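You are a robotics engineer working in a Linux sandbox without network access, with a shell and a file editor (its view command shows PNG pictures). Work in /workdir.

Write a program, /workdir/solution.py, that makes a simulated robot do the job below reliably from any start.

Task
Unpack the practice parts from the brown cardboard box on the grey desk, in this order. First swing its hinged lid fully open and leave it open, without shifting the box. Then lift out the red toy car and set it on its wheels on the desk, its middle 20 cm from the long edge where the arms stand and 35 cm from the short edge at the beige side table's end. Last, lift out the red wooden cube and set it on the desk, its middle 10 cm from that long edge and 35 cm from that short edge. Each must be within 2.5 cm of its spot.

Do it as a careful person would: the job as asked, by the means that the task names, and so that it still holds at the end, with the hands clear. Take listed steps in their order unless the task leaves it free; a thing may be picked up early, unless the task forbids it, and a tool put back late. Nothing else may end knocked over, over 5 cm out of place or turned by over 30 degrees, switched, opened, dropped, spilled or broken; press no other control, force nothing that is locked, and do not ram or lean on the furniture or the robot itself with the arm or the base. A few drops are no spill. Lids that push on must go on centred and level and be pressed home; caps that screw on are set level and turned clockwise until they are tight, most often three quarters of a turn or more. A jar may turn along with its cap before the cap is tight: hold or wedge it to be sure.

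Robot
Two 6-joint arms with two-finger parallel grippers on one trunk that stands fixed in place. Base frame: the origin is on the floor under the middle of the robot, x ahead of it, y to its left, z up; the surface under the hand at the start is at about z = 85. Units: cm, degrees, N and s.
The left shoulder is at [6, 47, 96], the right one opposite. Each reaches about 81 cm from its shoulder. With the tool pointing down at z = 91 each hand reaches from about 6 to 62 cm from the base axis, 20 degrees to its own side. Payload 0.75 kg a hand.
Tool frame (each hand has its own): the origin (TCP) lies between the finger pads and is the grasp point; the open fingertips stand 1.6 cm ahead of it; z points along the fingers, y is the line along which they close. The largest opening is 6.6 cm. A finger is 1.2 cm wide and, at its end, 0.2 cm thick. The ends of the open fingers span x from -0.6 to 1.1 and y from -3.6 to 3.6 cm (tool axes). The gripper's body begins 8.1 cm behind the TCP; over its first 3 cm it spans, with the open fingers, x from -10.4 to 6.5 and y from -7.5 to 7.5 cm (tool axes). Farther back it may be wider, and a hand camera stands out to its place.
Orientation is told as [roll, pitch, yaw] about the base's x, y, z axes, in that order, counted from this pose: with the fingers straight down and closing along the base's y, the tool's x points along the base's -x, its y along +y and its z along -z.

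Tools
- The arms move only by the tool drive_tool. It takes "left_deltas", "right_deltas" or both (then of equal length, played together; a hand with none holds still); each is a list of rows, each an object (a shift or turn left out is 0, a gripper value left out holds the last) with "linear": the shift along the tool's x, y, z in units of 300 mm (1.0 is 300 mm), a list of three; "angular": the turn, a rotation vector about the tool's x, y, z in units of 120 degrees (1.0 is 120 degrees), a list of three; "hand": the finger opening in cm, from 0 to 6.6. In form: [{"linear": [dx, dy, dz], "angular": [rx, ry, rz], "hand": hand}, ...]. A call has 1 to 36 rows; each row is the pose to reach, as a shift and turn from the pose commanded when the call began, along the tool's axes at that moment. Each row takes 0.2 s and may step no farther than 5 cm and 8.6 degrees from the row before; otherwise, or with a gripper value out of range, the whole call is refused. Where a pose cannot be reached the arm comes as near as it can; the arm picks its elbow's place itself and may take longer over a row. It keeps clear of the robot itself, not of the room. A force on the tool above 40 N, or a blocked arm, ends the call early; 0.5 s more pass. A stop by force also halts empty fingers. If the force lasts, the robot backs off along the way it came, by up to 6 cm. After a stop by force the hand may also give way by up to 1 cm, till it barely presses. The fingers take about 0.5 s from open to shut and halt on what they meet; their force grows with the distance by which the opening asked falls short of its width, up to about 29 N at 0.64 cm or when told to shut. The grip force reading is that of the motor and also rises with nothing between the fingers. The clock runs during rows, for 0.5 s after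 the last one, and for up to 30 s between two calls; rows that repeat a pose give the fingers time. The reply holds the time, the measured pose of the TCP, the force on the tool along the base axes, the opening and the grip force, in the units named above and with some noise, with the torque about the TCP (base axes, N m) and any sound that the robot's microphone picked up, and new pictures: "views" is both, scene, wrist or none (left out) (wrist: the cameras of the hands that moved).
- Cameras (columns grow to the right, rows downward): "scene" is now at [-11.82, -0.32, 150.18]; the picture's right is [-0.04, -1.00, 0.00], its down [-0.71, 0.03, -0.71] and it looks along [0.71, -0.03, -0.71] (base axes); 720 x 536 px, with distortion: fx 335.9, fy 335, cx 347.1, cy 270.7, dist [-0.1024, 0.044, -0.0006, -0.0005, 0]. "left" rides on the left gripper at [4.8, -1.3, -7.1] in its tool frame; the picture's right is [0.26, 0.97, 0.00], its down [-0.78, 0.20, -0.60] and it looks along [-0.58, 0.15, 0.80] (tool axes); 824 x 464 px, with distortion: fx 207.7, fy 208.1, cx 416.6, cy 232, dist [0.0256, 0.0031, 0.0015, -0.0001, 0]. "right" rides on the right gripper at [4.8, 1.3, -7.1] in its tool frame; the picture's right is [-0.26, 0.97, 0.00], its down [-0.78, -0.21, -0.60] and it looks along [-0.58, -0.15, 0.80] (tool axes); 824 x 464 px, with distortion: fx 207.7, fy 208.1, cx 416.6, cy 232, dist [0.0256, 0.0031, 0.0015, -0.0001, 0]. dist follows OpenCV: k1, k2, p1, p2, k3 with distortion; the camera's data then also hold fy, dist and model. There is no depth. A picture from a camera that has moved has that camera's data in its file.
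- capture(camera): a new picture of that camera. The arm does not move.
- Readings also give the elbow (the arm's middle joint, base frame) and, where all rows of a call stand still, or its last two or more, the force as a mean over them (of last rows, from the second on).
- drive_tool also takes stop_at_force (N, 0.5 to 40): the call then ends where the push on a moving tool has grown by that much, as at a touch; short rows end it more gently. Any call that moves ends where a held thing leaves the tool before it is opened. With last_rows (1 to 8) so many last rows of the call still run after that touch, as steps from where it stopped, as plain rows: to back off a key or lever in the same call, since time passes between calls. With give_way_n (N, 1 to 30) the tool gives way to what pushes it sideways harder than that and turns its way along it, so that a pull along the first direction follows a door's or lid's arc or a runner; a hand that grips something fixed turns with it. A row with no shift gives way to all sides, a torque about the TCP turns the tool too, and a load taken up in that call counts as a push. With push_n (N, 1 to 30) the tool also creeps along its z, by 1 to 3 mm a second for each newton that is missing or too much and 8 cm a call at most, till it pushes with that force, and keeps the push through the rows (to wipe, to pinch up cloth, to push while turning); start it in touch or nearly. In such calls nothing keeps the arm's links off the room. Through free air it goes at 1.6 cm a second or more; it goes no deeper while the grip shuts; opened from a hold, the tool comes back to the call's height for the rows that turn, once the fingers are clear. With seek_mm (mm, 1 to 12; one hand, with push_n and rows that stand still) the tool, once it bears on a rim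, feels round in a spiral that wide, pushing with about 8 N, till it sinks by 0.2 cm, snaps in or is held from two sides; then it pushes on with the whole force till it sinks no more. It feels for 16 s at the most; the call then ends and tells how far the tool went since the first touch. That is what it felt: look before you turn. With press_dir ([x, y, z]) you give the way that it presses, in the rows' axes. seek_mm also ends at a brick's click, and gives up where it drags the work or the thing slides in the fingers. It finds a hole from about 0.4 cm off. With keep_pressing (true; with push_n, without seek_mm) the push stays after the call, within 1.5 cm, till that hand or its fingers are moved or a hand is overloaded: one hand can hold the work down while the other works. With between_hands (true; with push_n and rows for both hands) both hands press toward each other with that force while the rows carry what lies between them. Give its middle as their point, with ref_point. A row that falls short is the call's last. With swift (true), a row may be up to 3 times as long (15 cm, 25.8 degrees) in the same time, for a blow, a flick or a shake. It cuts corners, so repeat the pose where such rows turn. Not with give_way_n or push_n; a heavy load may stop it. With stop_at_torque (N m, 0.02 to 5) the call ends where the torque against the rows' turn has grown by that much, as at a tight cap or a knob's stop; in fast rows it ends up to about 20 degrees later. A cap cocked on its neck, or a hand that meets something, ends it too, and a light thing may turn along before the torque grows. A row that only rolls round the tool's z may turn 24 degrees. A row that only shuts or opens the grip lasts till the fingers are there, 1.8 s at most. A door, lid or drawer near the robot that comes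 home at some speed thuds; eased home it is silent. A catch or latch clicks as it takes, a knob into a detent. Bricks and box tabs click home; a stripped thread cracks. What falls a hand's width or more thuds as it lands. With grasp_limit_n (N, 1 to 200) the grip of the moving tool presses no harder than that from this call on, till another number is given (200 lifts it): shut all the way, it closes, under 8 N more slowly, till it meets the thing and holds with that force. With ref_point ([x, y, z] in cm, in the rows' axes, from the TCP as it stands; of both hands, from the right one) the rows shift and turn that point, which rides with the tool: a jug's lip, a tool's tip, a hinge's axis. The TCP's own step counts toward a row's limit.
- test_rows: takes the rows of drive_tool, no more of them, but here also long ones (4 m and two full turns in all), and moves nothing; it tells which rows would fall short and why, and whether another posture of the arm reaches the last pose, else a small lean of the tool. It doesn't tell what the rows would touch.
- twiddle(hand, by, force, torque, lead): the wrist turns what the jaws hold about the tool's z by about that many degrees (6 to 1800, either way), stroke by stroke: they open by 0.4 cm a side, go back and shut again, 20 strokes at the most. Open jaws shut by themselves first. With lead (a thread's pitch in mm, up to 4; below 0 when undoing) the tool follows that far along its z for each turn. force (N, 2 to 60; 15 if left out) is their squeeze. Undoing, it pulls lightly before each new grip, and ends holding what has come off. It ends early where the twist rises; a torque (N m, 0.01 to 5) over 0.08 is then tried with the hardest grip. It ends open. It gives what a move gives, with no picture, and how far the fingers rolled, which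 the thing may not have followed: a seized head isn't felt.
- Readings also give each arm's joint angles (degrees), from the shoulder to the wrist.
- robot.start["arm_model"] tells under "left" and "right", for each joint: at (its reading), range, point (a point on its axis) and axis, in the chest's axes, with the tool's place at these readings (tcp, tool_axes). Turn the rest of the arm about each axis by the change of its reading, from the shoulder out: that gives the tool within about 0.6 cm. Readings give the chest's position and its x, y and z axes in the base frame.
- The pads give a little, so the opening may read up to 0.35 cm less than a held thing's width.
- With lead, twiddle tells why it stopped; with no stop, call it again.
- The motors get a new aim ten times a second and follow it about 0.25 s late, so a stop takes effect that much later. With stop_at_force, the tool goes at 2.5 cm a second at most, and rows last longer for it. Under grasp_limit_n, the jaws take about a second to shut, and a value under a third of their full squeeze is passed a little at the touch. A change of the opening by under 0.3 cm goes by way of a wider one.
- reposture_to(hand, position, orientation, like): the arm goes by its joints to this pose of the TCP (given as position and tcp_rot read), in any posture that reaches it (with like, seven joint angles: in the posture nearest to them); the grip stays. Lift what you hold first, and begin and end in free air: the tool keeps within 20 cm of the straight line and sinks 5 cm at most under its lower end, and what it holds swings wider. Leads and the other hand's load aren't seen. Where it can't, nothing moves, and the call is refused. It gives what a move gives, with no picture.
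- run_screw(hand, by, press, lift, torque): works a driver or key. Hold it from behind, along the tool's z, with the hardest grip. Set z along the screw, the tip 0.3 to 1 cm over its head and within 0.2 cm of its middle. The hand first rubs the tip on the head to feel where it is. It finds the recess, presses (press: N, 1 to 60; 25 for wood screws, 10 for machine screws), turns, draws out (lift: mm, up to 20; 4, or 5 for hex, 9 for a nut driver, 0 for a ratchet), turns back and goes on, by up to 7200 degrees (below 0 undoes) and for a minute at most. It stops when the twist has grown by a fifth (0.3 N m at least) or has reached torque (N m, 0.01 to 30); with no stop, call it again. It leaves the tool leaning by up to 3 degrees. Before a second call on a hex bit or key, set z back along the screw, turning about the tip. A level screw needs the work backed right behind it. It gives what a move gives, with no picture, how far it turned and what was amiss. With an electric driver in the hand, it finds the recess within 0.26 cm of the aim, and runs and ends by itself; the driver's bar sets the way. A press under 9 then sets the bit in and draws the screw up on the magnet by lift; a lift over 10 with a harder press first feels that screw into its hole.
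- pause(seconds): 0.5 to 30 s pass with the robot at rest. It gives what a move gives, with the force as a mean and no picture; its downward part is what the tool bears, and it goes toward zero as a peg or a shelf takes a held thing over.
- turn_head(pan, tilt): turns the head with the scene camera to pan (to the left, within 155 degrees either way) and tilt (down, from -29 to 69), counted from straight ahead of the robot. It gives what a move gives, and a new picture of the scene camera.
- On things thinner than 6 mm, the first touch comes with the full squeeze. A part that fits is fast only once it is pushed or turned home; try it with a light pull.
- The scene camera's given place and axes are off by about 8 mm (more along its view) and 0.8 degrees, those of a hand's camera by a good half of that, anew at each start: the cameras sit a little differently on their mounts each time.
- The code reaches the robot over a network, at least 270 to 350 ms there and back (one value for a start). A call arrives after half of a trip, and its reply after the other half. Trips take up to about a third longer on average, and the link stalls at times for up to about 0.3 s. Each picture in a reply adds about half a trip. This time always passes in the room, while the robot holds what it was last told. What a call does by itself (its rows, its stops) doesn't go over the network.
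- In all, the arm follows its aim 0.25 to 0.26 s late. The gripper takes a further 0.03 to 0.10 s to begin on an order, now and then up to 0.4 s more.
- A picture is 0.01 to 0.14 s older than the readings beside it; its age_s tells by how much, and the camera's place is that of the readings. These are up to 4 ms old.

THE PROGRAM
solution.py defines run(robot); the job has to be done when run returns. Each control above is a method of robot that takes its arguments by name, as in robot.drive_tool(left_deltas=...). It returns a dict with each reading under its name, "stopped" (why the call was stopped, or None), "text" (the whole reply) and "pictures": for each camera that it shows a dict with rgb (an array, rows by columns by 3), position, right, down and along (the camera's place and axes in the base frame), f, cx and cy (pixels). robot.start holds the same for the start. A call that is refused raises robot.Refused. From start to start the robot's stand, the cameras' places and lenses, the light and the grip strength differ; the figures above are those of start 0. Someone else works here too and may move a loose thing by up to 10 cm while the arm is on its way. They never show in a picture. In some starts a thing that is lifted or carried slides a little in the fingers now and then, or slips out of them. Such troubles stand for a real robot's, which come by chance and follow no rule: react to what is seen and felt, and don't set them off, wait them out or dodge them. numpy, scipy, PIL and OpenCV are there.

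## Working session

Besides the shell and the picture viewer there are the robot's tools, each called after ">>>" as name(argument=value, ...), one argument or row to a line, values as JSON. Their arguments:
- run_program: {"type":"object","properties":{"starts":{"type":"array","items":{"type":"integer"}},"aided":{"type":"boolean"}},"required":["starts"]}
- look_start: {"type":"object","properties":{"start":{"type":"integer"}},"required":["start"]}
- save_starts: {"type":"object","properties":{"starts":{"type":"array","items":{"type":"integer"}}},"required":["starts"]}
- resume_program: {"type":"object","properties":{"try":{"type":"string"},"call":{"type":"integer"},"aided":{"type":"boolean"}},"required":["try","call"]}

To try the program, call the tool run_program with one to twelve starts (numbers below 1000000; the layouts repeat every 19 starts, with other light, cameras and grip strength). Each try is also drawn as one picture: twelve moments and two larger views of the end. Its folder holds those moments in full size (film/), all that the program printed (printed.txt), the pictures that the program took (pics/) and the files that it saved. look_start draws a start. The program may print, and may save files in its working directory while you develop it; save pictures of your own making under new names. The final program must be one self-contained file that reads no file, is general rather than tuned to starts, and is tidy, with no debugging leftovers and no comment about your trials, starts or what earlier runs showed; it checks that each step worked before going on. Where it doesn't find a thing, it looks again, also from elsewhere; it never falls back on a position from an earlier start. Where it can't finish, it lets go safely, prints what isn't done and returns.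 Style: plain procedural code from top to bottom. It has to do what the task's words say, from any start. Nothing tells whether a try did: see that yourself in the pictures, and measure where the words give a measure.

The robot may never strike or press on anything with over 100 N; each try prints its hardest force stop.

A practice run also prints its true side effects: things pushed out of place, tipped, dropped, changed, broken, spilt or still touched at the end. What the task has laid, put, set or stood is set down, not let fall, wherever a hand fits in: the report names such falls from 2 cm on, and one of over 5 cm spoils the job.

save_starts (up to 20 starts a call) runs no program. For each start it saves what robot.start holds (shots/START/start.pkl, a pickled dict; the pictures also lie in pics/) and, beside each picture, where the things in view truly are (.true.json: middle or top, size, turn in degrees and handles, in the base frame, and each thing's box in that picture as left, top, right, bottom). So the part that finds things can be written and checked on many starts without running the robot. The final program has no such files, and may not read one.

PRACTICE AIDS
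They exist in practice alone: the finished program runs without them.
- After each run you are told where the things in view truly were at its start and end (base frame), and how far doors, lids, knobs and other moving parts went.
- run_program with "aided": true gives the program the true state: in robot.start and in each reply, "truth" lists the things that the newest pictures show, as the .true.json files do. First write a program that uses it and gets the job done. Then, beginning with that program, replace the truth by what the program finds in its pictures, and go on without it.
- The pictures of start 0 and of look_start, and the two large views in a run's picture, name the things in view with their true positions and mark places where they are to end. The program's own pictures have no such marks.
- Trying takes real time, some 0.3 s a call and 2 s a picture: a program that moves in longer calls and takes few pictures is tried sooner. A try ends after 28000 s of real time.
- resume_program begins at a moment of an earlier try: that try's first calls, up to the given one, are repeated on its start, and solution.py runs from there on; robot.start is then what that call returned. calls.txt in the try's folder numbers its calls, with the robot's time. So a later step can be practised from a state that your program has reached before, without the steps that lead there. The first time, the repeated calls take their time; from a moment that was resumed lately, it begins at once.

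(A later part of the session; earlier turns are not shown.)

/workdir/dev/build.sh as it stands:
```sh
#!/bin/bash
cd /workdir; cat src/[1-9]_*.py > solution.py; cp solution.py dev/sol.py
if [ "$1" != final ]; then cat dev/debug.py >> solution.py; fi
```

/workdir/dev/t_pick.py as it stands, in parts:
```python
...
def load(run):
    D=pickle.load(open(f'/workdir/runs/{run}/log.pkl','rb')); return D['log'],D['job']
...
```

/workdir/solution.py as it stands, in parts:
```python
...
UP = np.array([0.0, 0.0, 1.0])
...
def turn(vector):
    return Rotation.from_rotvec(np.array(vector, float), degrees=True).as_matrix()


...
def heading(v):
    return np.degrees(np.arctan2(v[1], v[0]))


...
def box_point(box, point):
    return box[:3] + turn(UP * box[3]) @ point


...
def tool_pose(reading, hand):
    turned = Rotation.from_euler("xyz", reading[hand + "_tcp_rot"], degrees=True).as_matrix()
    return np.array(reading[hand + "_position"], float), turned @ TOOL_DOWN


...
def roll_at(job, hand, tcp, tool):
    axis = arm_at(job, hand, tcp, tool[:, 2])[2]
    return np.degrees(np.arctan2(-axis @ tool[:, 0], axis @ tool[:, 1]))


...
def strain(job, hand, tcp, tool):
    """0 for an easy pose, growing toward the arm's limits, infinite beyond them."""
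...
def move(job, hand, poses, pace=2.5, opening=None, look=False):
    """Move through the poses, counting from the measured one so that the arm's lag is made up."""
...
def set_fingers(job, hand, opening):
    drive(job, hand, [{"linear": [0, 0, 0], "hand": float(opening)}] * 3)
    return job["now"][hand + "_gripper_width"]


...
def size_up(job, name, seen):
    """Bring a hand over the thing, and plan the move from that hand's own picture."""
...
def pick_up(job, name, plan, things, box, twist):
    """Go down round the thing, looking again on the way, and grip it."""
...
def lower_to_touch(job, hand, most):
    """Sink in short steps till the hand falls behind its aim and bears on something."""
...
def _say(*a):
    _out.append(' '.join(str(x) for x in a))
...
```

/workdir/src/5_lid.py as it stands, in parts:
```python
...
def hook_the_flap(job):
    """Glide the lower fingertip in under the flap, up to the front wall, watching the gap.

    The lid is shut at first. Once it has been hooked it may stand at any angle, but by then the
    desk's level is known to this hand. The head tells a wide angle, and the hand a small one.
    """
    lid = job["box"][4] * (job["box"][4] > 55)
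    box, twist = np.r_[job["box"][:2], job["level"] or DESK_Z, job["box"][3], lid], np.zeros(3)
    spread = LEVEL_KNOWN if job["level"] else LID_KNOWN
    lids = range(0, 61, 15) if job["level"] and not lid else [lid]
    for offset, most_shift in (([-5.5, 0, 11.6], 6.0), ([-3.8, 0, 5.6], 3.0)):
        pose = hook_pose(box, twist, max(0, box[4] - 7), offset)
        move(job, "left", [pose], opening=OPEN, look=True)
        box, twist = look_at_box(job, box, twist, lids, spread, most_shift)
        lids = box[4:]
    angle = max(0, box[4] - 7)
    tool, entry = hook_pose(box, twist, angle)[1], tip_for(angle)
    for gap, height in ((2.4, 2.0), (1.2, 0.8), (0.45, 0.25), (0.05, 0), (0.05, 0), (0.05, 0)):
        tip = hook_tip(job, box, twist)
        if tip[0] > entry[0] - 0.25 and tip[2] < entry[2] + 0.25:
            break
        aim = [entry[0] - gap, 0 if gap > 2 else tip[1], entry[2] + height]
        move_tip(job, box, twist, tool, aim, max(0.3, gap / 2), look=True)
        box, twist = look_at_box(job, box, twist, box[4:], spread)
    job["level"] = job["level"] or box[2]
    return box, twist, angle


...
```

```bash
cd /workdir; cat > dev/lidlog.py <<'E'
import re,sys
L=open(f'/workdir/runs/{sys.argv[1]}/out.txt').read().split('\n')
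out=[];cur=None
for l in L:
    if l.startswith('drive'):
        m=re.search(r'#(\d+)',l); a=re.search(r' (L[-\d.]+)',l); b=re.search(r'B(\[.*?\])',l); p=re.search(r'n\d+ (\[.*?\])',l)
        cur=[m.group(1), a.group(1) if a else '', b.group(1) if b else '', [], p.group(1)]; out.append(cur)
    elif l.startswith('hand_look'):
        v=re.search(r'box\[(.*?)\].*sh([\d.]+)',l); x=[float(a) for a in v.group(1).split()]
        cur[3].append(f"({x[0]:.1f},{x[1]:.1f},{x[2]:.1f}) {x[4]:.0f}:{v.group(2)}")
    elif l.startswith('track_box') and cur: cur[3].append(l[9:])
for c in out[int(sys.argv[2]):int(sys.argv[3])]: print(c[0],c[4],c[1],c[2],' '.join(c[3]))
E
python3 dev/lidlog.py 021_start19 36 56; ls runs/021_start19/pics | tail -12
```

```text
36 [37.34, 13.96, 96.2] L46.6 [41.4, 14.7] (41.8,15.2,83.9) 48:0.93
37 [37.96, 14.05, 95.47] L46.6 [41.4, 14.7] (41.7,15.4,84.0) 48:0.94
38 [38.19, 14.19, 95.18] L46.6 [41.4, 14.7] (41.7,15.4,83.9) 48:0.98
39 [42.6, 15.2, 98.16] L62.5 [41.4, 14.7] 
40 [39.3, 14.75, 99.61] L63.3 [41.4, 14.7] 
41 [36.43, 15.06, 102.06] L63.3 [41.4, 14.7] 
42 [27.59, 40.28, 108.03] L63.3 [41.4, 14.7] 
43 [28.12, -38.02, 107.76] L63.3 [41.4, 14.7]  [40.14 15.59 86.43  0.66 62.41]
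44 [33.12, 15.53, 109.88] L63.3 [41.4, 14.7] (39.9,16.9,84.5) 63:1.00
45 [34.9, 16.05, 104.88] L63.3 [41.4, 14.7] (42.8,14.8,84.1) 62:0.98
46 [28.12, 40.0, 106.75] L63.3 [41.4, 14.7] 
47 [28.11, -38.03, 107.77] L63.3 [41.4, 14.7]  [40.13 15.52 86.43  0.73 62.48]
48 [33.2, 15.32, 110.52] L63.3 [41.4, 14.7] (39.8,16.9,84.5) 63:1.00
49 [34.94, 16.25, 104.72] L63.3 [41.4, 14.7] (42.8,14.7,84.1) 62:0.96
50 [28.27, 39.65, 107.03] L63.3 [41.4, 14.7] 
51 [28.11, -38.03, 107.78] L63.3 [41.4, 14.7]  [40.15 15.61 86.43  0.68 62.39]
52 [32.89, 15.61, 110.56] L63.3 [41.4, 14.7] (39.8,16.9,84.5) 63:0.98
53 [34.89, 16.23, 104.48] L63.3 [41.4, 14.7] (42.8,14.8,84.1) 62:0.95
54 [28.29, 39.82, 107.21] L63.3 [41.4, 14.7] 
55 [28.1, -38.03, 107.78] L63.3 [41.4, 14.7]  [40.13 15.58 86.43  0.64 62.48]
078_left.json
078_left.png
080_left.json
080_left.png
082_scene.json
082_scene.png
083_left.json
083_left.png
085_left.json
085_left.png
087_scene.json
087_scene.png
```

```bash
cd /workdir; python3 - <<'E'
def sub(f,a,b):
    s=open(f).read(); assert s.count(a)==1,(f,a,s.count(a)); open(f,'w').write(s.replace(a,b))
sub('src/5_lid.py','''    for offset, most_shift in (([-5.5, 0, 11.6], 6.0), ([-3.8, 0, 5.6], 3.0)):''','''    for offset in ([-5.5, 0, 11.6], [-3.8, 0, 5.6]):''')
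sub('src/5_lid.py','''lids, spread, most_shift)
        lids''','''lids, spread, most_shift=6.0)
        lids''')
E
cat > dev/scenB.py <<'E'

# ---- scenario: the things are left in awkward poses, then the real program goes on
_up, _mt = unpack, move_thing
_todo = []
def _drop(job, name, seen, where, yaw, roll, up):
    """Grip the thing, and let it go at `where` (box axes), with its length at `yaw`, rolled."""
    plan, things, box, twist = size_up(job, name, seen)
    off, twist = pick_up(job, name, plan, things, box, twist)
    hand = plan['hand']; tcp, tool = tool_pose(job['now'], hand); mid, ax = things[name]
    rel = plan['grasp'][0] + off - mid
    opts = []
    for y in ([yaw, yaw + 180] if name == 'car' else [yaw + 90 * k for k in range(4)]) if yaw is not None else range(0, 360, 20):
        for sgn in (1, -1):
            R = turn(UP * (box[3] + y - heading(ax[:, 0]))) @ turn(ax[:, 0] * roll * sgn)
            at = box_point(box, [*where, up]) + R @ rel; t2 = R @ tool
            opts.append((strain(job, hand, at, t2) + strain(job, hand, at + 6 * UP, t2) + abs(roll_at(job, hand, at, t2)) / 100 - t2[0, 2] - 3 * t2[2, 0] * (roll > 20), at, t2))
    _, at, t2 = min(opts, key=lambda o: o[0])
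    move(job, hand, [(tcp + 8 * UP, tool)], 1.0); move(job, hand, [(at + 8 * UP, t2), (at + 2 * UP, t2)], 2.0)
    if roll > 20: lower_to_touch(job, hand, 8)
    else: move(job, hand, [(at, t2)], 0.5)
    set_fingers(job, hand, plan['width'] + 1.5); job['held'] = None
    _say('DROPPED')
def move_thing(job, name, seen):
    if _todo and _todo[0][0] == name:
        _drop(job, name, seen, *_todo[0][1:]); _todo.pop(0)
    else: _mt(job, name, seen)
_S = _SCEN_
def unpack(job):
    import zlib
    k = _KEY_
    _todo[:] = _S[k % len(_S)]; print('scenario', k % len(_S), _todo)
    _up(job)
E
cat > dev/scenB.sh <<'E'
#!/bin/bash
# scenB.sh 'list of scenarios' : one scenario per start, in the order of the layouts' light
cd /workdir; bash dev/build.sh
python3 - "$1" <<'P'
import sys
s=open('dev/scenB.py').read().replace('_SCEN_',sys.argv[1]).replace('_KEY_',"int(job['robot'].start['left_position'][0] * 100 + job['robot'].start['right_position'][1] * 100)")
open('solution.py','a').write(s)
P
python3 -c "import solution"
E
ls shots; python3 - <<'E'
import pickle,glob
for p in sorted(glob.glob('/workdir/shots/*/start.pkl'),key=lambda p:int(p.split('/')[-2])):
    s=pickle.load(open(p,'rb')); k=int(s['left_position'][0]*100+s['right_position'][1]*100)
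    print(p.split('/')[-2],k,k%2,k%3,k%4,k%6, end=' | ')
E
```

```text
0
1
10
11
12
13
14
15
16
17
18
2
3
4
5
6
7
8
9
0 2645 1 2 1 5 | 1 2079 1 0 3 3 | 2 3129 1 0 1 3 | 3 2365 1 1 1 1 | 4 1939 1 1 3 1 | 5 2166 0 0 2 0 | 6 2238 0 0 2 0 | 7 2120 0 2 0 2 | 8 2385 1 0 1 3 | 9 2452 0 1 0 4 | 10 2396 0 2 0 2 | 11 2328 0 0 0 0 | 12 2385 1 0 1 3 | 13 2961 1 0 1 3 | 14 2862 0 0 2 0 | 15 2804 0 2 0 2 | 16 2428 0 1 0 4 | 17 3181 1 1 1 1 | 18 2762 0 2 2 2 | 
```

```bash
cd /workdir; bash dev/scenB.sh "[[('car',(1,-27),None,72,3)], [('car',(1,-27),None,72,3),('car',(1,-27),None,50,2)], [('car',(-2.6,-6),90,0,2.4),('cube',(-2.3,7),0,0,3.4)], [('car',(2.6,-6),90,0,2.4),('cube',(2.3,7),0,0,3.4)], [('car',(0,-6),25,0,2.6),('cube',(-1.7,3),45,0,3.4)], [('car',(0,-11.5),90,0,5.5),('cube',(-2.0,11.8),0,0,3.6)]]"; echo ok
```

```text
ok
```

>>> run_program(
  starts=[6,11,3,4,7,15,1,2,9,16,0],
  aided=true,
)

```text
start 6: the program ran to its end; ended at 227 s after 92 calls; force stops 0; side effects: none; picture: runs/022_start6/film.png
truly, at the start (base frame, cm): mailer box lid middle [39.4, 15.0, 89.3], turned to -0.0 degrees (shut 0.0, open 150.0); grey desk front strip top [38.5, 25.0, 85.0], turned -90.0 degrees; cardboard mailer box middle [40.5, 15.0, 87.2], turned -90.0 degrees; pendant reset key middle [65.2, 6.6, 89.7], slid to -0.0 (shut 0.0, open 0.2)
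truly, at the end (base frame, cm): mailer box lid middle [51.6, 14.9, 93.1], turned to 150.0 degrees (shut 0.0, open 150.0); toy car middle [46.7, -9.3, 86.6], turned -98.0 degrees; grey desk front strip top [38.5, 25.0, 85.0], turned -90.0 degrees; wooden cube middle [35.8, -10.7, 87.0], turned -149.0 degrees; cardboard mailer box middle [41.2, 14.8, 87.2], turned -90.0 degrees; toy car wheel middle [46.4, -12.0, 85.7], turned to -103.6 degrees (shut 0.0, open 360.0); toy car wheel middle [47.1, -6.7, 85.7], turned to -270.4 degrees (shut 0.0, open 360.0)
truly, parts that move: mailer box lid turns from 0 (shut) to 150 (open) degrees: -0 at the start, -0 to 150 on the way, 150 at the end; pendant reset key slides from 0 (shut) to 2 (open) mm: -0 at the start, -0 to -0 on the way, -0 at the end; toy car wheel turns from 0 (shut) to 360 (open) degrees: 0.6 at the start, -4.1 to 0.6 on the way, -4.1 at the end; pendant teach switch turns from 0 (shut) to 70 (open) degrees: 0 at the start, 0 to 0 on the way, 0 at the end; emergency stop button slides from 0 (shut) to 4 (open) mm: 0 at the start, 0 to 0 on the way, 0 at the end; laptop space bar slides from 0 (shut) to 2 (open) mm: -0 at the start, -0 to -0 on the way, -0 at the end; toy car wheel turns from 0 (shut) to 360 (open) degrees: -4.1 at the start, -4.1 to -4.1 on the way, -4.1 at the end; toy car wheel turns from 0 (shut) to 360 (open) degrees: -4.1 at the start, -4.1 to -4.1 on the way, -4.1 at the end
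scenario 0 [('car', (1, -27), None, 72, 3)]
Done: the lid is open, and the car and the cube are on their spots.

start 11: the program ran to its end; ended at 347 s after 117 calls; force stops 0; side effects: none; picture: runs/022_start11/film.png
truly, at the start (base frame, cm): mailer box lid middle [34.4, 15.0, 89.3], turned to -0.0 degrees (shut 0.0, open 150.0); grey desk front strip top [33.5, 25.0, 85.0], turned -90.0 degrees; cardboard mailer box middle [35.5, 15.0, 87.2], turned -90.0 degrees; pendant reset key middle [60.2, 6.6, 89.7], slid to -0.0 (shut 0.0, open 0.2)
truly, at the end (base frame, cm): mailer box lid middle [46.6, 14.9, 93.1], turned to 150.0 degrees (shut 0.0, open 150.0); toy car middle [41.3, -9.2, 86.6], turned -94.0 degrees; grey desk front strip top [33.5, 25.0, 85.0], turned -90.0 degrees; wooden cube middle [31.3, -10.1, 87.0], turned -148.0 degrees; cardboard mailer box middle [36.2, 15.0, 87.2], turned -90.0 degrees; toy car wheel middle [41.1, -11.8, 85.7], turned to 119.3 degrees (shut 0.0, open 360.0); toy car wheel middle [41.5, -6.5, 85.7], turned to -41.5 degrees (shut 0.0, open 360.0); board eraser middle [56.0, 66.5, 86.5], turned -6.0 degrees
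truly, parts that move: mailer box lid turns from 0 (shut) to 150 (open) degrees: -0 at the start, -0 to 150 on the way, 150 at the end; pendant reset key slides from 0 (shut) to 2 (open) mm: -0 at the start, -0 to -0 on the way, -0 at the end; toy car wheel turns from 0 (shut) to 360 (open) degrees: 1 at the start, 1 to 1.9 on the way, 1.9 at the end; pendant teach switch turns from 0 (shut) to 70 (open) degrees: 0 at the start, 0 to 0 on the way, 0 at the end; emergency stop button slides from 0 (shut) to 4 (open) mm: 0 at the start, 0 to 0 on the way, 0 at the end; laptop space bar slides from 0 (shut) to 2 (open) mm: -0 at the start, -0 to -0 on the way, -0 at the end; toy car wheel turns from 0 (shut) to 360 (open) degrees: 1.9 at the start, 1.9 to 1.9 on the way, 1.9 at the end; toy car wheel turns from 0 (shut) to 360 (open) degrees: 2.2 at the start, 2.2 to 2.2 on the way, 2.2 at the end
scenario 0 [('car', (1, -27), None, 72, 3)]
Once more: the right arm was stopped: stopped in row 8 (right hand): the held thing left the tool; the commanded pose is now the measured one
Once more: the left arm was stopped: stopped in row 14 (left hand): the held thing left the tool; the commanded pose is now the measured one
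Once more: the cube is not where it was
Done: the lid is open, and the car and the cube are on their spots.

start 3: the program ran to its end; ended at 441 s after 171 calls; force stops 0; side effects: none; picture: runs/022_start3/film.png
truly, at the start (base frame, cm): mailer box lid middle [39.4, 15.0, 89.3], turned to -0.0 degrees (shut 0.0, open 150.0); grey desk front strip top [38.5, 25.0, 85.0], turned -90.0 degrees; cardboard mailer box middle [40.5, 15.0, 87.2], turned -90.0 degrees; pendant reset key middle [65.2, 6.6, 89.7], slid to -0.0 (shut 0.0, open 0.2)
truly, at the end (base frame, cm): mailer box lid middle [51.3, 14.9, 93.1], turned to 150.0 degrees (shut 0.0, open 150.0); toy car middle [51.4, -10.9, 86.6], turned 84.0 degrees; grey desk front strip top [38.5, 25.0, 85.0], turned -90.0 degrees; wooden cube middle [40.9, 21.8, 87.4], turned -90.0 degrees; cardboard mailer box middle [40.9, 14.8, 87.2], turned -90.0 degrees; toy car wheel middle [51.9, -13.6, 86.9], turned to -316.1 degrees (shut 0.0, open 360.0); toy car wheel middle [52.5, -8.3, 86.9], turned to -314.1 degrees (shut 0.0, open 360.0)
truly, parts that move: mailer box lid turns from 0 (shut) to 150 (open) degrees: -0 at the start, -0 to 150 on the way, 150 at the end; pendant reset key slides from 0 (shut) to 2 (open) mm: -0 at the start, -0 to -0 on the way, -0 at the end; toy car wheel turns from 0 (shut) to 360 (open) degrees: 0.3 at the start, -3.5 to 0.3 on the way, -3.3 at the end; pendant teach switch turns from 0 (shut) to 70 (open) degrees: 0 at the start, 0 to 0 on the way, 0 at the end; emergency stop button slides from 0 (shut) to 4 (open) mm: 0 at the start, 0 to 0 on the way, 0 at the end; laptop space bar slides from 0 (shut) to 2 (open) mm: -0 at the start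, -0 to -0 on the way, -0 at the end; toy car wheel turns from 0 (shut) to 360 (open) degrees: -3.3 at the start, -3.3 to -3.3 on the way, -3.3 at the end; toy car wheel turns from 0 (shut) to 360 (open) degrees: -3.3 at the start, -3.3 to -3.3 on the way, -3.3 at the end
scenario 1 [('car', (1, -27), None, 72, 3), ('car', (1, -27), None, 50, 2)]
Once more: the car has moved
Once more: the right arm was stopped: stopped in row 13 (right hand): the held thing left the tool; the commanded pose is now the measured one
Once more: the right arm was stopped: stopped in row 7 (right hand): the held thing left the tool; the commanded pose is now the measured one
Not done: car, cube (too many attempts with the car failed).

start 4: the program ran to its end; ended at 313 s after 130 calls; force stops 0; side effects: none; picture: runs/022_start4/film.png
truly, at the start (base frame, cm): mailer box lid middle [34.4, 10.0, 89.3], turned to -0.0 degrees (shut 0.0, open 150.0); grey desk front strip top [33.5, 20.0, 85.0], turned -90.0 degrees; cardboard mailer box middle [35.5, 10.0, 87.2], turned -90.0 degrees; pendant reset key middle [60.2, 1.6, 89.7], slid to -0.0 (shut 0.0, open 0.2); teach pendant middle [64.9, 3.7, 88.1], turned -89.0 degrees
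truly, at the end (base frame, cm): mailer box lid middle [46.6, 9.8, 93.1], turned to 150.0 degrees (shut 0.0, open 150.0); toy car middle [40.5, -15.2, 86.6], turned -88.0 degrees; grey desk front strip top [33.5, 20.0, 85.0], turned -90.0 degrees; wooden cube middle [31.2, -15.7, 87.0], turned -148.0 degrees; toy car wheel middle [40.5, -17.8, 85.7], turned to 711.0 degrees (shut 0.0, open 360.0); toy car wheel middle [40.4, -12.5, 85.7], turned to -134.5 degrees (shut 0.0, open 360.0); cardboard mailer box middle [36.2, 9.8, 87.2], turned -90.0 degrees; board eraser middle [56.0, 61.5, 86.5], turned -6.0 degrees
truly, parts that move: mailer box lid turns from 0 (shut) to 150 (open) degrees: -0 at the start, -0 to 150 on the way, 150 at the end; pendant reset key slides from 0 (shut) to 2 (open) mm: -0 at the start, -0 to -0 on the way, -0 at the end; toy car wheel turns from 0 (shut) to 360 (open) degrees: 1.8 at the start, -1.2 to 1.8 on the way, -1.2 at the end; pendant teach switch turns from 0 (shut) to 70 (open) degrees: 0 at the start, 0 to 0 on the way, 0 at the end; emergency stop button slides from 0 (shut) to 4 (open) mm: 0 at the start, 0 to 0 on the way, 0 at the end; toy car wheel turns from 0 (shut) to 360 (open) degrees: -0.4 at the start, -0.4 to -0.4 on the way, -0.4 at the end; toy car wheel turns from 0 (shut) to 360 (open) degrees: -1.2 at the start, -1.2 to -1.2 on the way, -1.2 at the end; toy car wheel turns from 0 (shut) to 360 (open) degrees: -2.3 at the start, -2.3 to -2.3 on the way, -2.3 at the end
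scenario 1 [('car', (1, -27), None, 72, 3), ('car', (1, -27), None, 50, 2)]
Once more: the right arm was stopped: stopped in row 3 (right hand): the held thing left the tool; the commanded pose is now the measured one
Done: the lid is open, and the car and the cube are on their spots.

start 7: the program ran to its end; ended at 288 s after 100 calls; force stops 0; side effects: none; picture: runs/022_start7/film.png
truly, at the start (base frame, cm): mailer box lid middle [34.4, 10.0, 89.3], turned to -0.0 degrees (shut 0.0, open 150.0); grey desk front strip top [33.5, 20.0, 85.0], turned -90.0 degrees; cardboard mailer box middle [35.5, 10.0, 87.2], turned -90.0 degrees; pendant reset key middle [60.2, 1.6, 89.7], slid to -0.0 (shut 0.0, open 0.2); teach pendant middle [64.9, 3.7, 88.1], turned -89.0 degrees
truly, at the end (base frame, cm): mailer box lid middle [45.3, 8.8, 93.1], turned to 150.0 degrees (shut 0.0, open 150.0); toy car middle [40.7, -15.4, 86.6], turned -91.0 degrees; grey desk front strip top [33.5, 20.0, 85.0], turned -90.0 degrees; wooden cube middle [30.4, -16.4, 87.0], turned 27.0 degrees; toy car wheel middle [40.7, -18.0, 85.7], turned to -17.2 degrees (shut 0.0, open 360.0); cardboard mailer box middle [34.9, 9.5, 87.2], turned -94.0 degrees; board eraser middle [56.0, 61.5, 86.5], turned -6.0 degrees
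truly, parts that move: mailer box lid turns from 0 (shut) to 150 (open) degrees: -0 at the start, -0 to 150 on the way, 150 at the end; pendant reset key slides from 0 (shut) to 2 (open) mm: -0 at the start, -0 to -0 on the way, -0 at the end; toy car wheel turns from 0 (shut) to 360 (open) degrees: 1.7 at the start, -17.2 to 1.7 on the way, -17.2 at the end; pendant teach switch turns from 0 (shut) to 70 (open) degrees: 0 at the start, 0 to 0 on the way, 0 at the end; emergency stop button slides from 0 (shut) to 4 (open) mm: 0 at the start, 0 to 0 on the way, 0 at the end; laptop space bar slides from 0 (shut) to 2 (open) mm: -0 at the start, -0 to -0 on the way, -0 at the end; toy car wheel turns from 0 (shut) to 360 (open) degrees: -1.8 at the start, -1.8 to -1.8 on the way, -1.8 at the end; toy car wheel turns from 0 (shut) to 360 (open) degrees: -2 at the start, -2 to -2 on the way, -2 at the end
scenario 2 [('car', (-2.6, -6), 90, 0, 2.4), ('cube', (-2.3, 7), 0, 0, 3.4)]
Done: the lid is open, and the car and the cube are on their spots.

start 15: the program ran to its end; ended at 280 s after 98 calls; force stops 0; side effects: none; picture: runs/022_start15/film.png
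truly, at the start (base frame, cm): mailer box lid middle [34.4, 15.0, 89.3], turned to -0.0 degrees (shut 0.0, open 150.0); grey desk front strip top [33.5, 25.0, 85.0], turned -90.0 degrees; cardboard mailer box middle [35.5, 15.0, 87.2], turned -90.0 degrees; pendant reset key middle [60.2, 6.6, 89.7], slid to -0.0 (shut 0.0, open 0.2); teach pendant middle [64.9, 8.7, 88.1], turned -89.0 degrees
truly, at the end (base frame, cm): mailer box lid middle [45.4, 13.8, 93.1], turned to 150.0 degrees (shut 0.0, open 150.0); toy car middle [41.3, -9.3, 86.6], turned -92.0 degrees; grey desk front strip top [33.5, 25.0, 85.0], turned -90.0 degrees; wooden cube middle [31.0, -9.8, 87.0], turned 24.0 degrees; cardboard mailer box middle [35.0, 14.6, 87.2], turned -94.0 degrees; toy car wheel middle [41.2, -12.0, 85.7], turned to -34.7 degrees (shut 0.0, open 360.0); toy car wheel middle [41.3, -6.7, 85.7], turned to -39.7 degrees (shut 0.0, open 360.0); board eraser middle [56.0, 66.5, 86.5], turned -6.0 degrees
truly, parts that move: mailer box lid turns from 0 (shut) to 150 (open) degrees: -0 at the start, -0 to 150 on the way, 150 at the end; pendant reset key slides from 0 (shut) to 2 (open) mm: -0 at the start, -0 to -0 on the way, -0 at the end; toy car wheel turns from 0 (shut) to 360 (open) degrees: 0 at the start, -2.4 to 0 on the way, -2.4 at the end; pendant teach switch turns from 0 (shut) to 70 (open) degrees: 0 at the start, 0 to 0 on the way, 0 at the end; emergency stop button slides from 0 (shut) to 4 (open) mm: 0 at the start, 0 to 0 on the way, 0 at the end; toy car wheel turns from 0 (shut) to 360 (open) degrees: -2.4 at the start, -2.4 to -2.4 on the way, -2.4 at the end; toy car wheel turns from 0 (shut) to 360 (open) degrees: -2.4 at the start, -2.4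 to -2.4 on the way, -2.4 at the end; toy car wheel turns from 0 (shut) to 360 (open) degrees: -11 at the start, -11 to -11 on the way, -11 at the end
scenario 2 [('car', (-2.6, -6), 90, 0, 2.4), ('cube', (-2.3, 7), 0, 0, 3.4)]
Done: the lid is open, and the car and the cube are on their spots.

start 1: the program ran to its end; ended at 259 s after 95 calls; force stops 0; side effects: none; picture: runs/022_start1/film.png
truly, at the start (base frame, cm): mailer box lid middle [34.4, 10.0, 89.3], turned to -0.0 degrees (shut 0.0, open 150.0); grey desk front strip top [33.5, 20.0, 85.0], turned -90.0 degrees; cardboard mailer box middle [35.5, 10.0, 87.2], turned -90.0 degrees; pendant reset key middle [60.2, 1.6, 89.7], slid to -0.0 (shut 0.0, open 0.2); teach pendant middle [64.9, 3.7, 88.1], turned -89.0 degrees
truly, at the end (base frame, cm): mailer box lid middle [48.1, 10.1, 93.1], turned to 149.4 degrees (shut 0.0, open 150.0); toy car middle [41.2, -14.6, 86.6], turned -91.0 degrees; grey desk front strip top [33.5, 20.0, 85.0], turned -90.0 degrees; wooden cube middle [29.9, -15.2, 87.0], turned -163.0 degrees; toy car wheel middle [41.2, -17.3, 85.7], turned to 45.4 degrees (shut 0.0, open 360.0); toy car wheel middle [41.2, -12.0, 85.7], turned to 67.1 degrees (shut 0.0, open 360.0); cardboard mailer box middle [37.7, 9.7, 87.2], turned -88.0 degrees; board eraser middle [56.0, 61.5, 86.5], turned -6.0 degrees
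truly, parts that move: mailer box lid turns from 0 (shut) to 150 (open) degrees: -0 at the start, -0 to 150 on the way, 149.4 at the end; pendant reset key slides from 0 (shut) to 2 (open) mm: -0 at the start, -0 to -0 on the way, -0 at the end; toy car wheel turns from 0 (shut) to 360 (open) degrees: 1.4 at the start, -2.5 to 52.7 on the way, 52.7 at the end; pendant teach switch turns from 0 (shut) to 70 (open) degrees: 0 at the start, 0 to 0 on the way, 0 at the end; emergency stop button slides from 0 (shut) to 4 (open) mm: 0 at the start, 0 to 0 on the way, 0 at the end; laptop space bar slides from 0 (shut) to 2 (open) mm: -0 at the start, -0 to -0 on the way, -0 at the end; toy car wheel turns from 0 (shut) to 360 (open) degrees: -2.2 at the start, -2.2 to -2.2 on the way, -2.2 at the end; toy car wheel turns from 0 (shut) to 360 (open) degrees: -2.4 at the start, -2.4 to -2.4 on the way, -2.4 at the end
scenario 3 [('car', (2.6, -6), 90, 0, 2.4), ('cube', (2.3, 7), 0, 0, 3.4)]
Done: the lid is open, and the car and the cube are on their spots.

start 2: the program ran to its end; ended at 379 s after 153 calls; force stops 1, the hardest at 40 N; side effects: none; picture: runs/022_start2/film.png
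truly, at the start (base frame, cm): mailer box lid middle [34.4, 15.0, 89.3], turned to -0.0 degrees (shut 0.0, open 150.0); grey desk front strip top [33.5, 25.0, 85.0], turned -90.0 degrees; cardboard mailer box middle [35.5, 15.0, 87.2], turned -90.0 degrees; pendant reset key middle [60.2, 6.6, 89.7], slid to -0.0 (shut 0.0, open 0.2); teach pendant middle [64.9, 8.7, 88.1], turned -89.0 degrees
truly, at the end (base frame, cm): mailer box lid middle [45.1, 16.0, 93.3], turned to 147.8 degrees (shut 0.0, open 150.0); toy car middle [41.2, -9.3, 86.6], turned -97.0 degrees; grey desk front strip top [33.5, 25.0, 85.0], turned -90.0 degrees; wooden cube middle [30.4, -10.4, 87.0], turned -153.0 degrees; cardboard mailer box middle [34.8, 16.0, 87.2], turned -90.0 degrees; toy car wheel middle [40.9, -11.9, 85.7], turned to 108.4 degrees (shut 0.0, open 360.0); toy car wheel middle [41.6, -6.6, 85.7], turned to 146.0 degrees (shut 0.0, open 360.0); board eraser middle [56.0, 66.5, 86.5], turned -6.0 degrees
truly, parts that move: mailer box lid turns from 0 (shut) to 150 (open) degrees: -0 at the start, -0 to 150 on the way, 147.8 at the end; pendant reset key slides from 0 (shut) to 2 (open) mm: -0 at the start, -0 to -0 on the way, -0 at the end; toy car wheel turns from 0 (shut) to 360 (open) degrees: 1.2 at the start, 0.2 to 1.2 on the way, 0.2 at the end; pendant teach switch turns from 0 (shut) to 70 (open) degrees: 0 at the start, 0 to 0 on the way, 0 at the end; emergency stop button slides from 0 (shut) to 4 (open) mm: 0 at the start, 0 to 0 on the way, 0 at the end; laptop space bar slides from 0 (shut) to 2 (open) mm: -0 at the start, -0 to -0 on the way, -0 at the end; toy car wheel turns from 0 (shut) to 360 (open) degrees: 0.2 at the start, 0.2 to 0.2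 on the way, 0.2 at the end; toy car wheel turns from 0 (shut) to 360 (open) degrees: 0.5 at the start, 0.5 to 0.5 on the way, 0.5 at the end
scenario 3 [('car', (2.6, -6), 90, 0, 2.4), ('cube', (2.3, 7), 0, 0, 3.4)]
Once more: the right arm was stopped: stopped in row 5 (right hand): the force on the tool passed its limit at 40 N (the readings are from after the stop); the commanded pose is now the measured one
Done: the lid is open, and the car and the cube are on their spots.

start 9: the program ran to its end; ended at 280 s after 97 calls; force stops 0; side effects: none; picture: runs/022_start9/film.png
truly, at the start (base frame, cm): mailer box lid middle [39.4, 15.0, 89.3], turned to -0.0 degrees (shut 0.0, open 150.0); grey desk front strip top [38.5, 25.0, 85.0], turned -90.0 degrees; cardboard mailer box middle [40.5, 15.0, 87.2], turned -90.0 degrees; pendant reset key middle [65.2, 6.6, 89.7], slid to -0.0 (shut 0.0, open 0.2)
truly, at the end (base frame, cm): mailer box lid middle [51.4, 14.9, 93.1], turned to 150.0 degrees (shut 0.0, open 150.0); toy car middle [46.0, -10.4, 86.6], turned 135.0 degrees; grey desk front strip top [38.5, 25.0, 85.0], turned -90.0 degrees; wooden cube middle [35.7, -10.2, 87.0], turned -150.0 degrees; cardboard mailer box middle [40.9, 14.8, 87.2], turned -89.0 degrees; toy car wheel middle [44.1, -8.5, 85.7], turned to -18.1 degrees (shut 0.0, open 360.0)
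truly, parts that move: mailer box lid turns from 0 (shut) to 150 (open) degrees: -0 at the start, -0 to 150 on the way, 150 at the end; pendant reset key slides from 0 (shut) to 2 (open) mm: -0 at the start, -0 to -0 on the way, -0 at the end; toy car wheel turns from 0 (shut) to 360 (open) degrees: 0.7 at the start, -18.1 to 0.7 on the way, -18.1 at the end; pendant teach switch turns from 0 (shut) to 70 (open) degrees: 0 at the start, 0 to 0 on the way, 0 at the end; emergency stop button slides from 0 (shut) to 4 (open) mm: 0 at the start, 0 to 0 on the way, 0 at the end; laptop space bar slides from 0 (shut) to 2 (open) mm: -0 at the start, -0 to -0 on the way, -0 at the end; toy car wheel turns from 0 (shut) to 360 (open) degrees: -3.9 at the start, -3.9 to -3.9 on the way, -3.9 at the end; toy car wheel turns from 0 (shut) to 360 (open) degrees: -3.9 at the start, -3.9 to -3.9 on the way, -3.9 at the end
scenario 4 [('car', (0, -6), 25, 0, 2.6), ('cube', (-1.7, 3), 45, 0, 3.4)]
Done: the lid is open, and the car and the cube are on their spots.

start 16: the program ran to its end; ended at 330 s after 126 calls; force stops 0; side effects: none; picture: runs/022_start16/film.png
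truly, at the start (base frame, cm): mailer box lid middle [34.4, 15.0, 89.3], turned to -0.0 degrees (shut 0.0, open 150.0); grey desk front strip top [33.5, 25.0, 85.0], turned -90.0 degrees; cardboard mailer box middle [35.5, 15.0, 87.2], turned -90.0 degrees; pendant reset key middle [60.2, 6.6, 89.7], slid to -0.0 (shut 0.0, open 0.2)
truly, at the end (base frame, cm): mailer box lid middle [45.6, 14.5, 93.1], turned to 150.0 degrees (shut 0.0, open 150.0); toy car middle [40.0, -10.8, 86.6], turned 138.0 degrees; grey desk front strip top [33.5, 25.0, 85.0], turned -90.0 degrees; wooden cube middle [30.8, -9.8, 87.0], turned -51.0 degrees; cardboard mailer box middle [35.1, 14.7, 87.2], turned -91.0 degrees; toy car wheel middle [41.9, -12.6, 85.7], turned to -8.7 degrees (shut 0.0, open 360.0); toy car wheel middle [38.0, -9.1, 85.7], turned to 14.5 degrees (shut 0.0, open 360.0); board eraser middle [56.0, 66.5, 86.5], turned -6.0 degrees
truly, parts that move: mailer box lid turns from 0 (shut) to 150 (open) degrees: -0 at the start, -0 to 150 on the way, 150 at the end; pendant reset key slides from 0 (shut) to 2 (open) mm: -0 at the start, -0 to -0 on the way, -0 at the end; toy car wheel turns from 0 (shut) to 360 (open) degrees: 1.1 at the start, -0.5 to 1.1 on the way, -0.5 at the end; pendant teach switch turns from 0 (shut) to 70 (open) degrees: 0 at the start, 0 to 0 on the way, 0 at the end; emergency stop button slides from 0 (shut) to 4 (open) mm: 0 at the start, 0 to 0 on the way, 0 at the end; laptop space bar slides from 0 (shut) to 2 (open) mm: -0 at the start, -0 to -0 on the way, -0 at the end; toy car wheel turns from 0 (shut) to 360 (open) degrees: -0.5 at the start, -0.5 to -0.5 on the way, -0.5 at the end; toy car wheel turns from 0 (shut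) to 360 (open) degrees: -0.2 at the start, -0.2 to -0.2 on the way, -0.2 at the end
scenario 4 [('car', (0, -6), 25, 0, 2.6), ('cube', (-1.7, 3), 45, 0, 3.4)]
Done: the lid is open, and the car and the cube are on their spots.

start 0: the program ran to its end; ended at 563 s after 150 calls; force stops 0; side effects: none; picture: runs/022_start0/film.png
truly, at the start (base frame, cm): mailer box lid middle [39.4, 15.0, 89.3], turned to -0.0 degrees (shut 0.0, open 150.0); grey desk front strip top [38.5, 25.0, 85.0], turned -90.0 degrees; cardboard mailer box middle [40.5, 15.0, 87.2], turned -90.0 degrees; pendant reset key middle [65.2, 6.6, 89.7], slid to -0.0 (shut 0.0, open 0.2)
truly, at the end (base frame, cm): mailer box lid middle [48.6, 18.6, 93.1], turned to 150.0 degrees (shut 0.0, open 150.0); toy car middle [46.4, -10.9, 86.6], turned -91.0 degrees; grey desk front strip top [38.5, 25.0, 85.0], turned -90.0 degrees; wooden cube middle [33.6, 28.8, 87.4], turned -81.0 degrees; cardboard mailer box middle [38.2, 17.1, 87.2], turned -82.0 degrees; toy car wheel middle [46.3, -13.6, 85.7], turned to -37.4 degrees (shut 0.0, open 360.0); toy car wheel middle [46.4, -8.3, 85.7], turned to -14.4 degrees (shut 0.0, open 360.0)
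truly, parts that move: mailer box lid turns from 0 (shut) to 150 (open) degrees: -0 at the start, -0 to 150 on the way, 150 at the end; pendant reset key slides from 0 (shut) to 2 (open) mm: -0 at the start, -0 to -0 on the way, -0 at the end; toy car wheel turns from 0 (shut) to 360 (open) degrees: 0.5 at the start, 0.5 to 3.6 on the way, 3.6 at the end; toy car wheel turns from 0 (shut) to 360 (open) degrees: 0.3 at the start, 0.3 to 3.3 on the way, 3.3 at the end; toy car wheel turns from 0 (shut) to 360 (open) degrees: 3.4 at the start, 3.4 to 3.6 on the way, 3.6 at the end; pendant teach switch turns from 0 (shut) to 70 (open) degrees: 0 at the start, 0 to 0 on the way, 0 at the end; emergency stop button slides from 0 (shut) to 4 (open) mm: 0 at the start, 0 to 0 on the way, 0 at the end; laptop space bar slides from 0 (shut) to 2 (open) mm: -0 at the start, -0 to -0 on the way, -0 at the end
scenario 5 [('car', (0, -11.5), 90, 0, 5.5), ('cube', (-2.0, 11.8), 0, 0, 3.6)]
Once more: the fingers did not close squarely on the cube
Once more: the fingers did not close squarely on the cube
Once more: the fingers did not close squarely on the cube
Once more: the fingers did not close squarely on the cube
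Backing off: the left arm fell short of its aim
Once more: the fingers did not close squarely on the cube
Backing off: the left arm fell short of its aim
Backing off: the left arm fell short of its aim
Once more: the fingers did not close squarely on the cube
Backing off: the left arm fell short of its aim
Once more: the fingers did not close squarely on the cube
Not done: cube (too many attempts with the cube failed).
```

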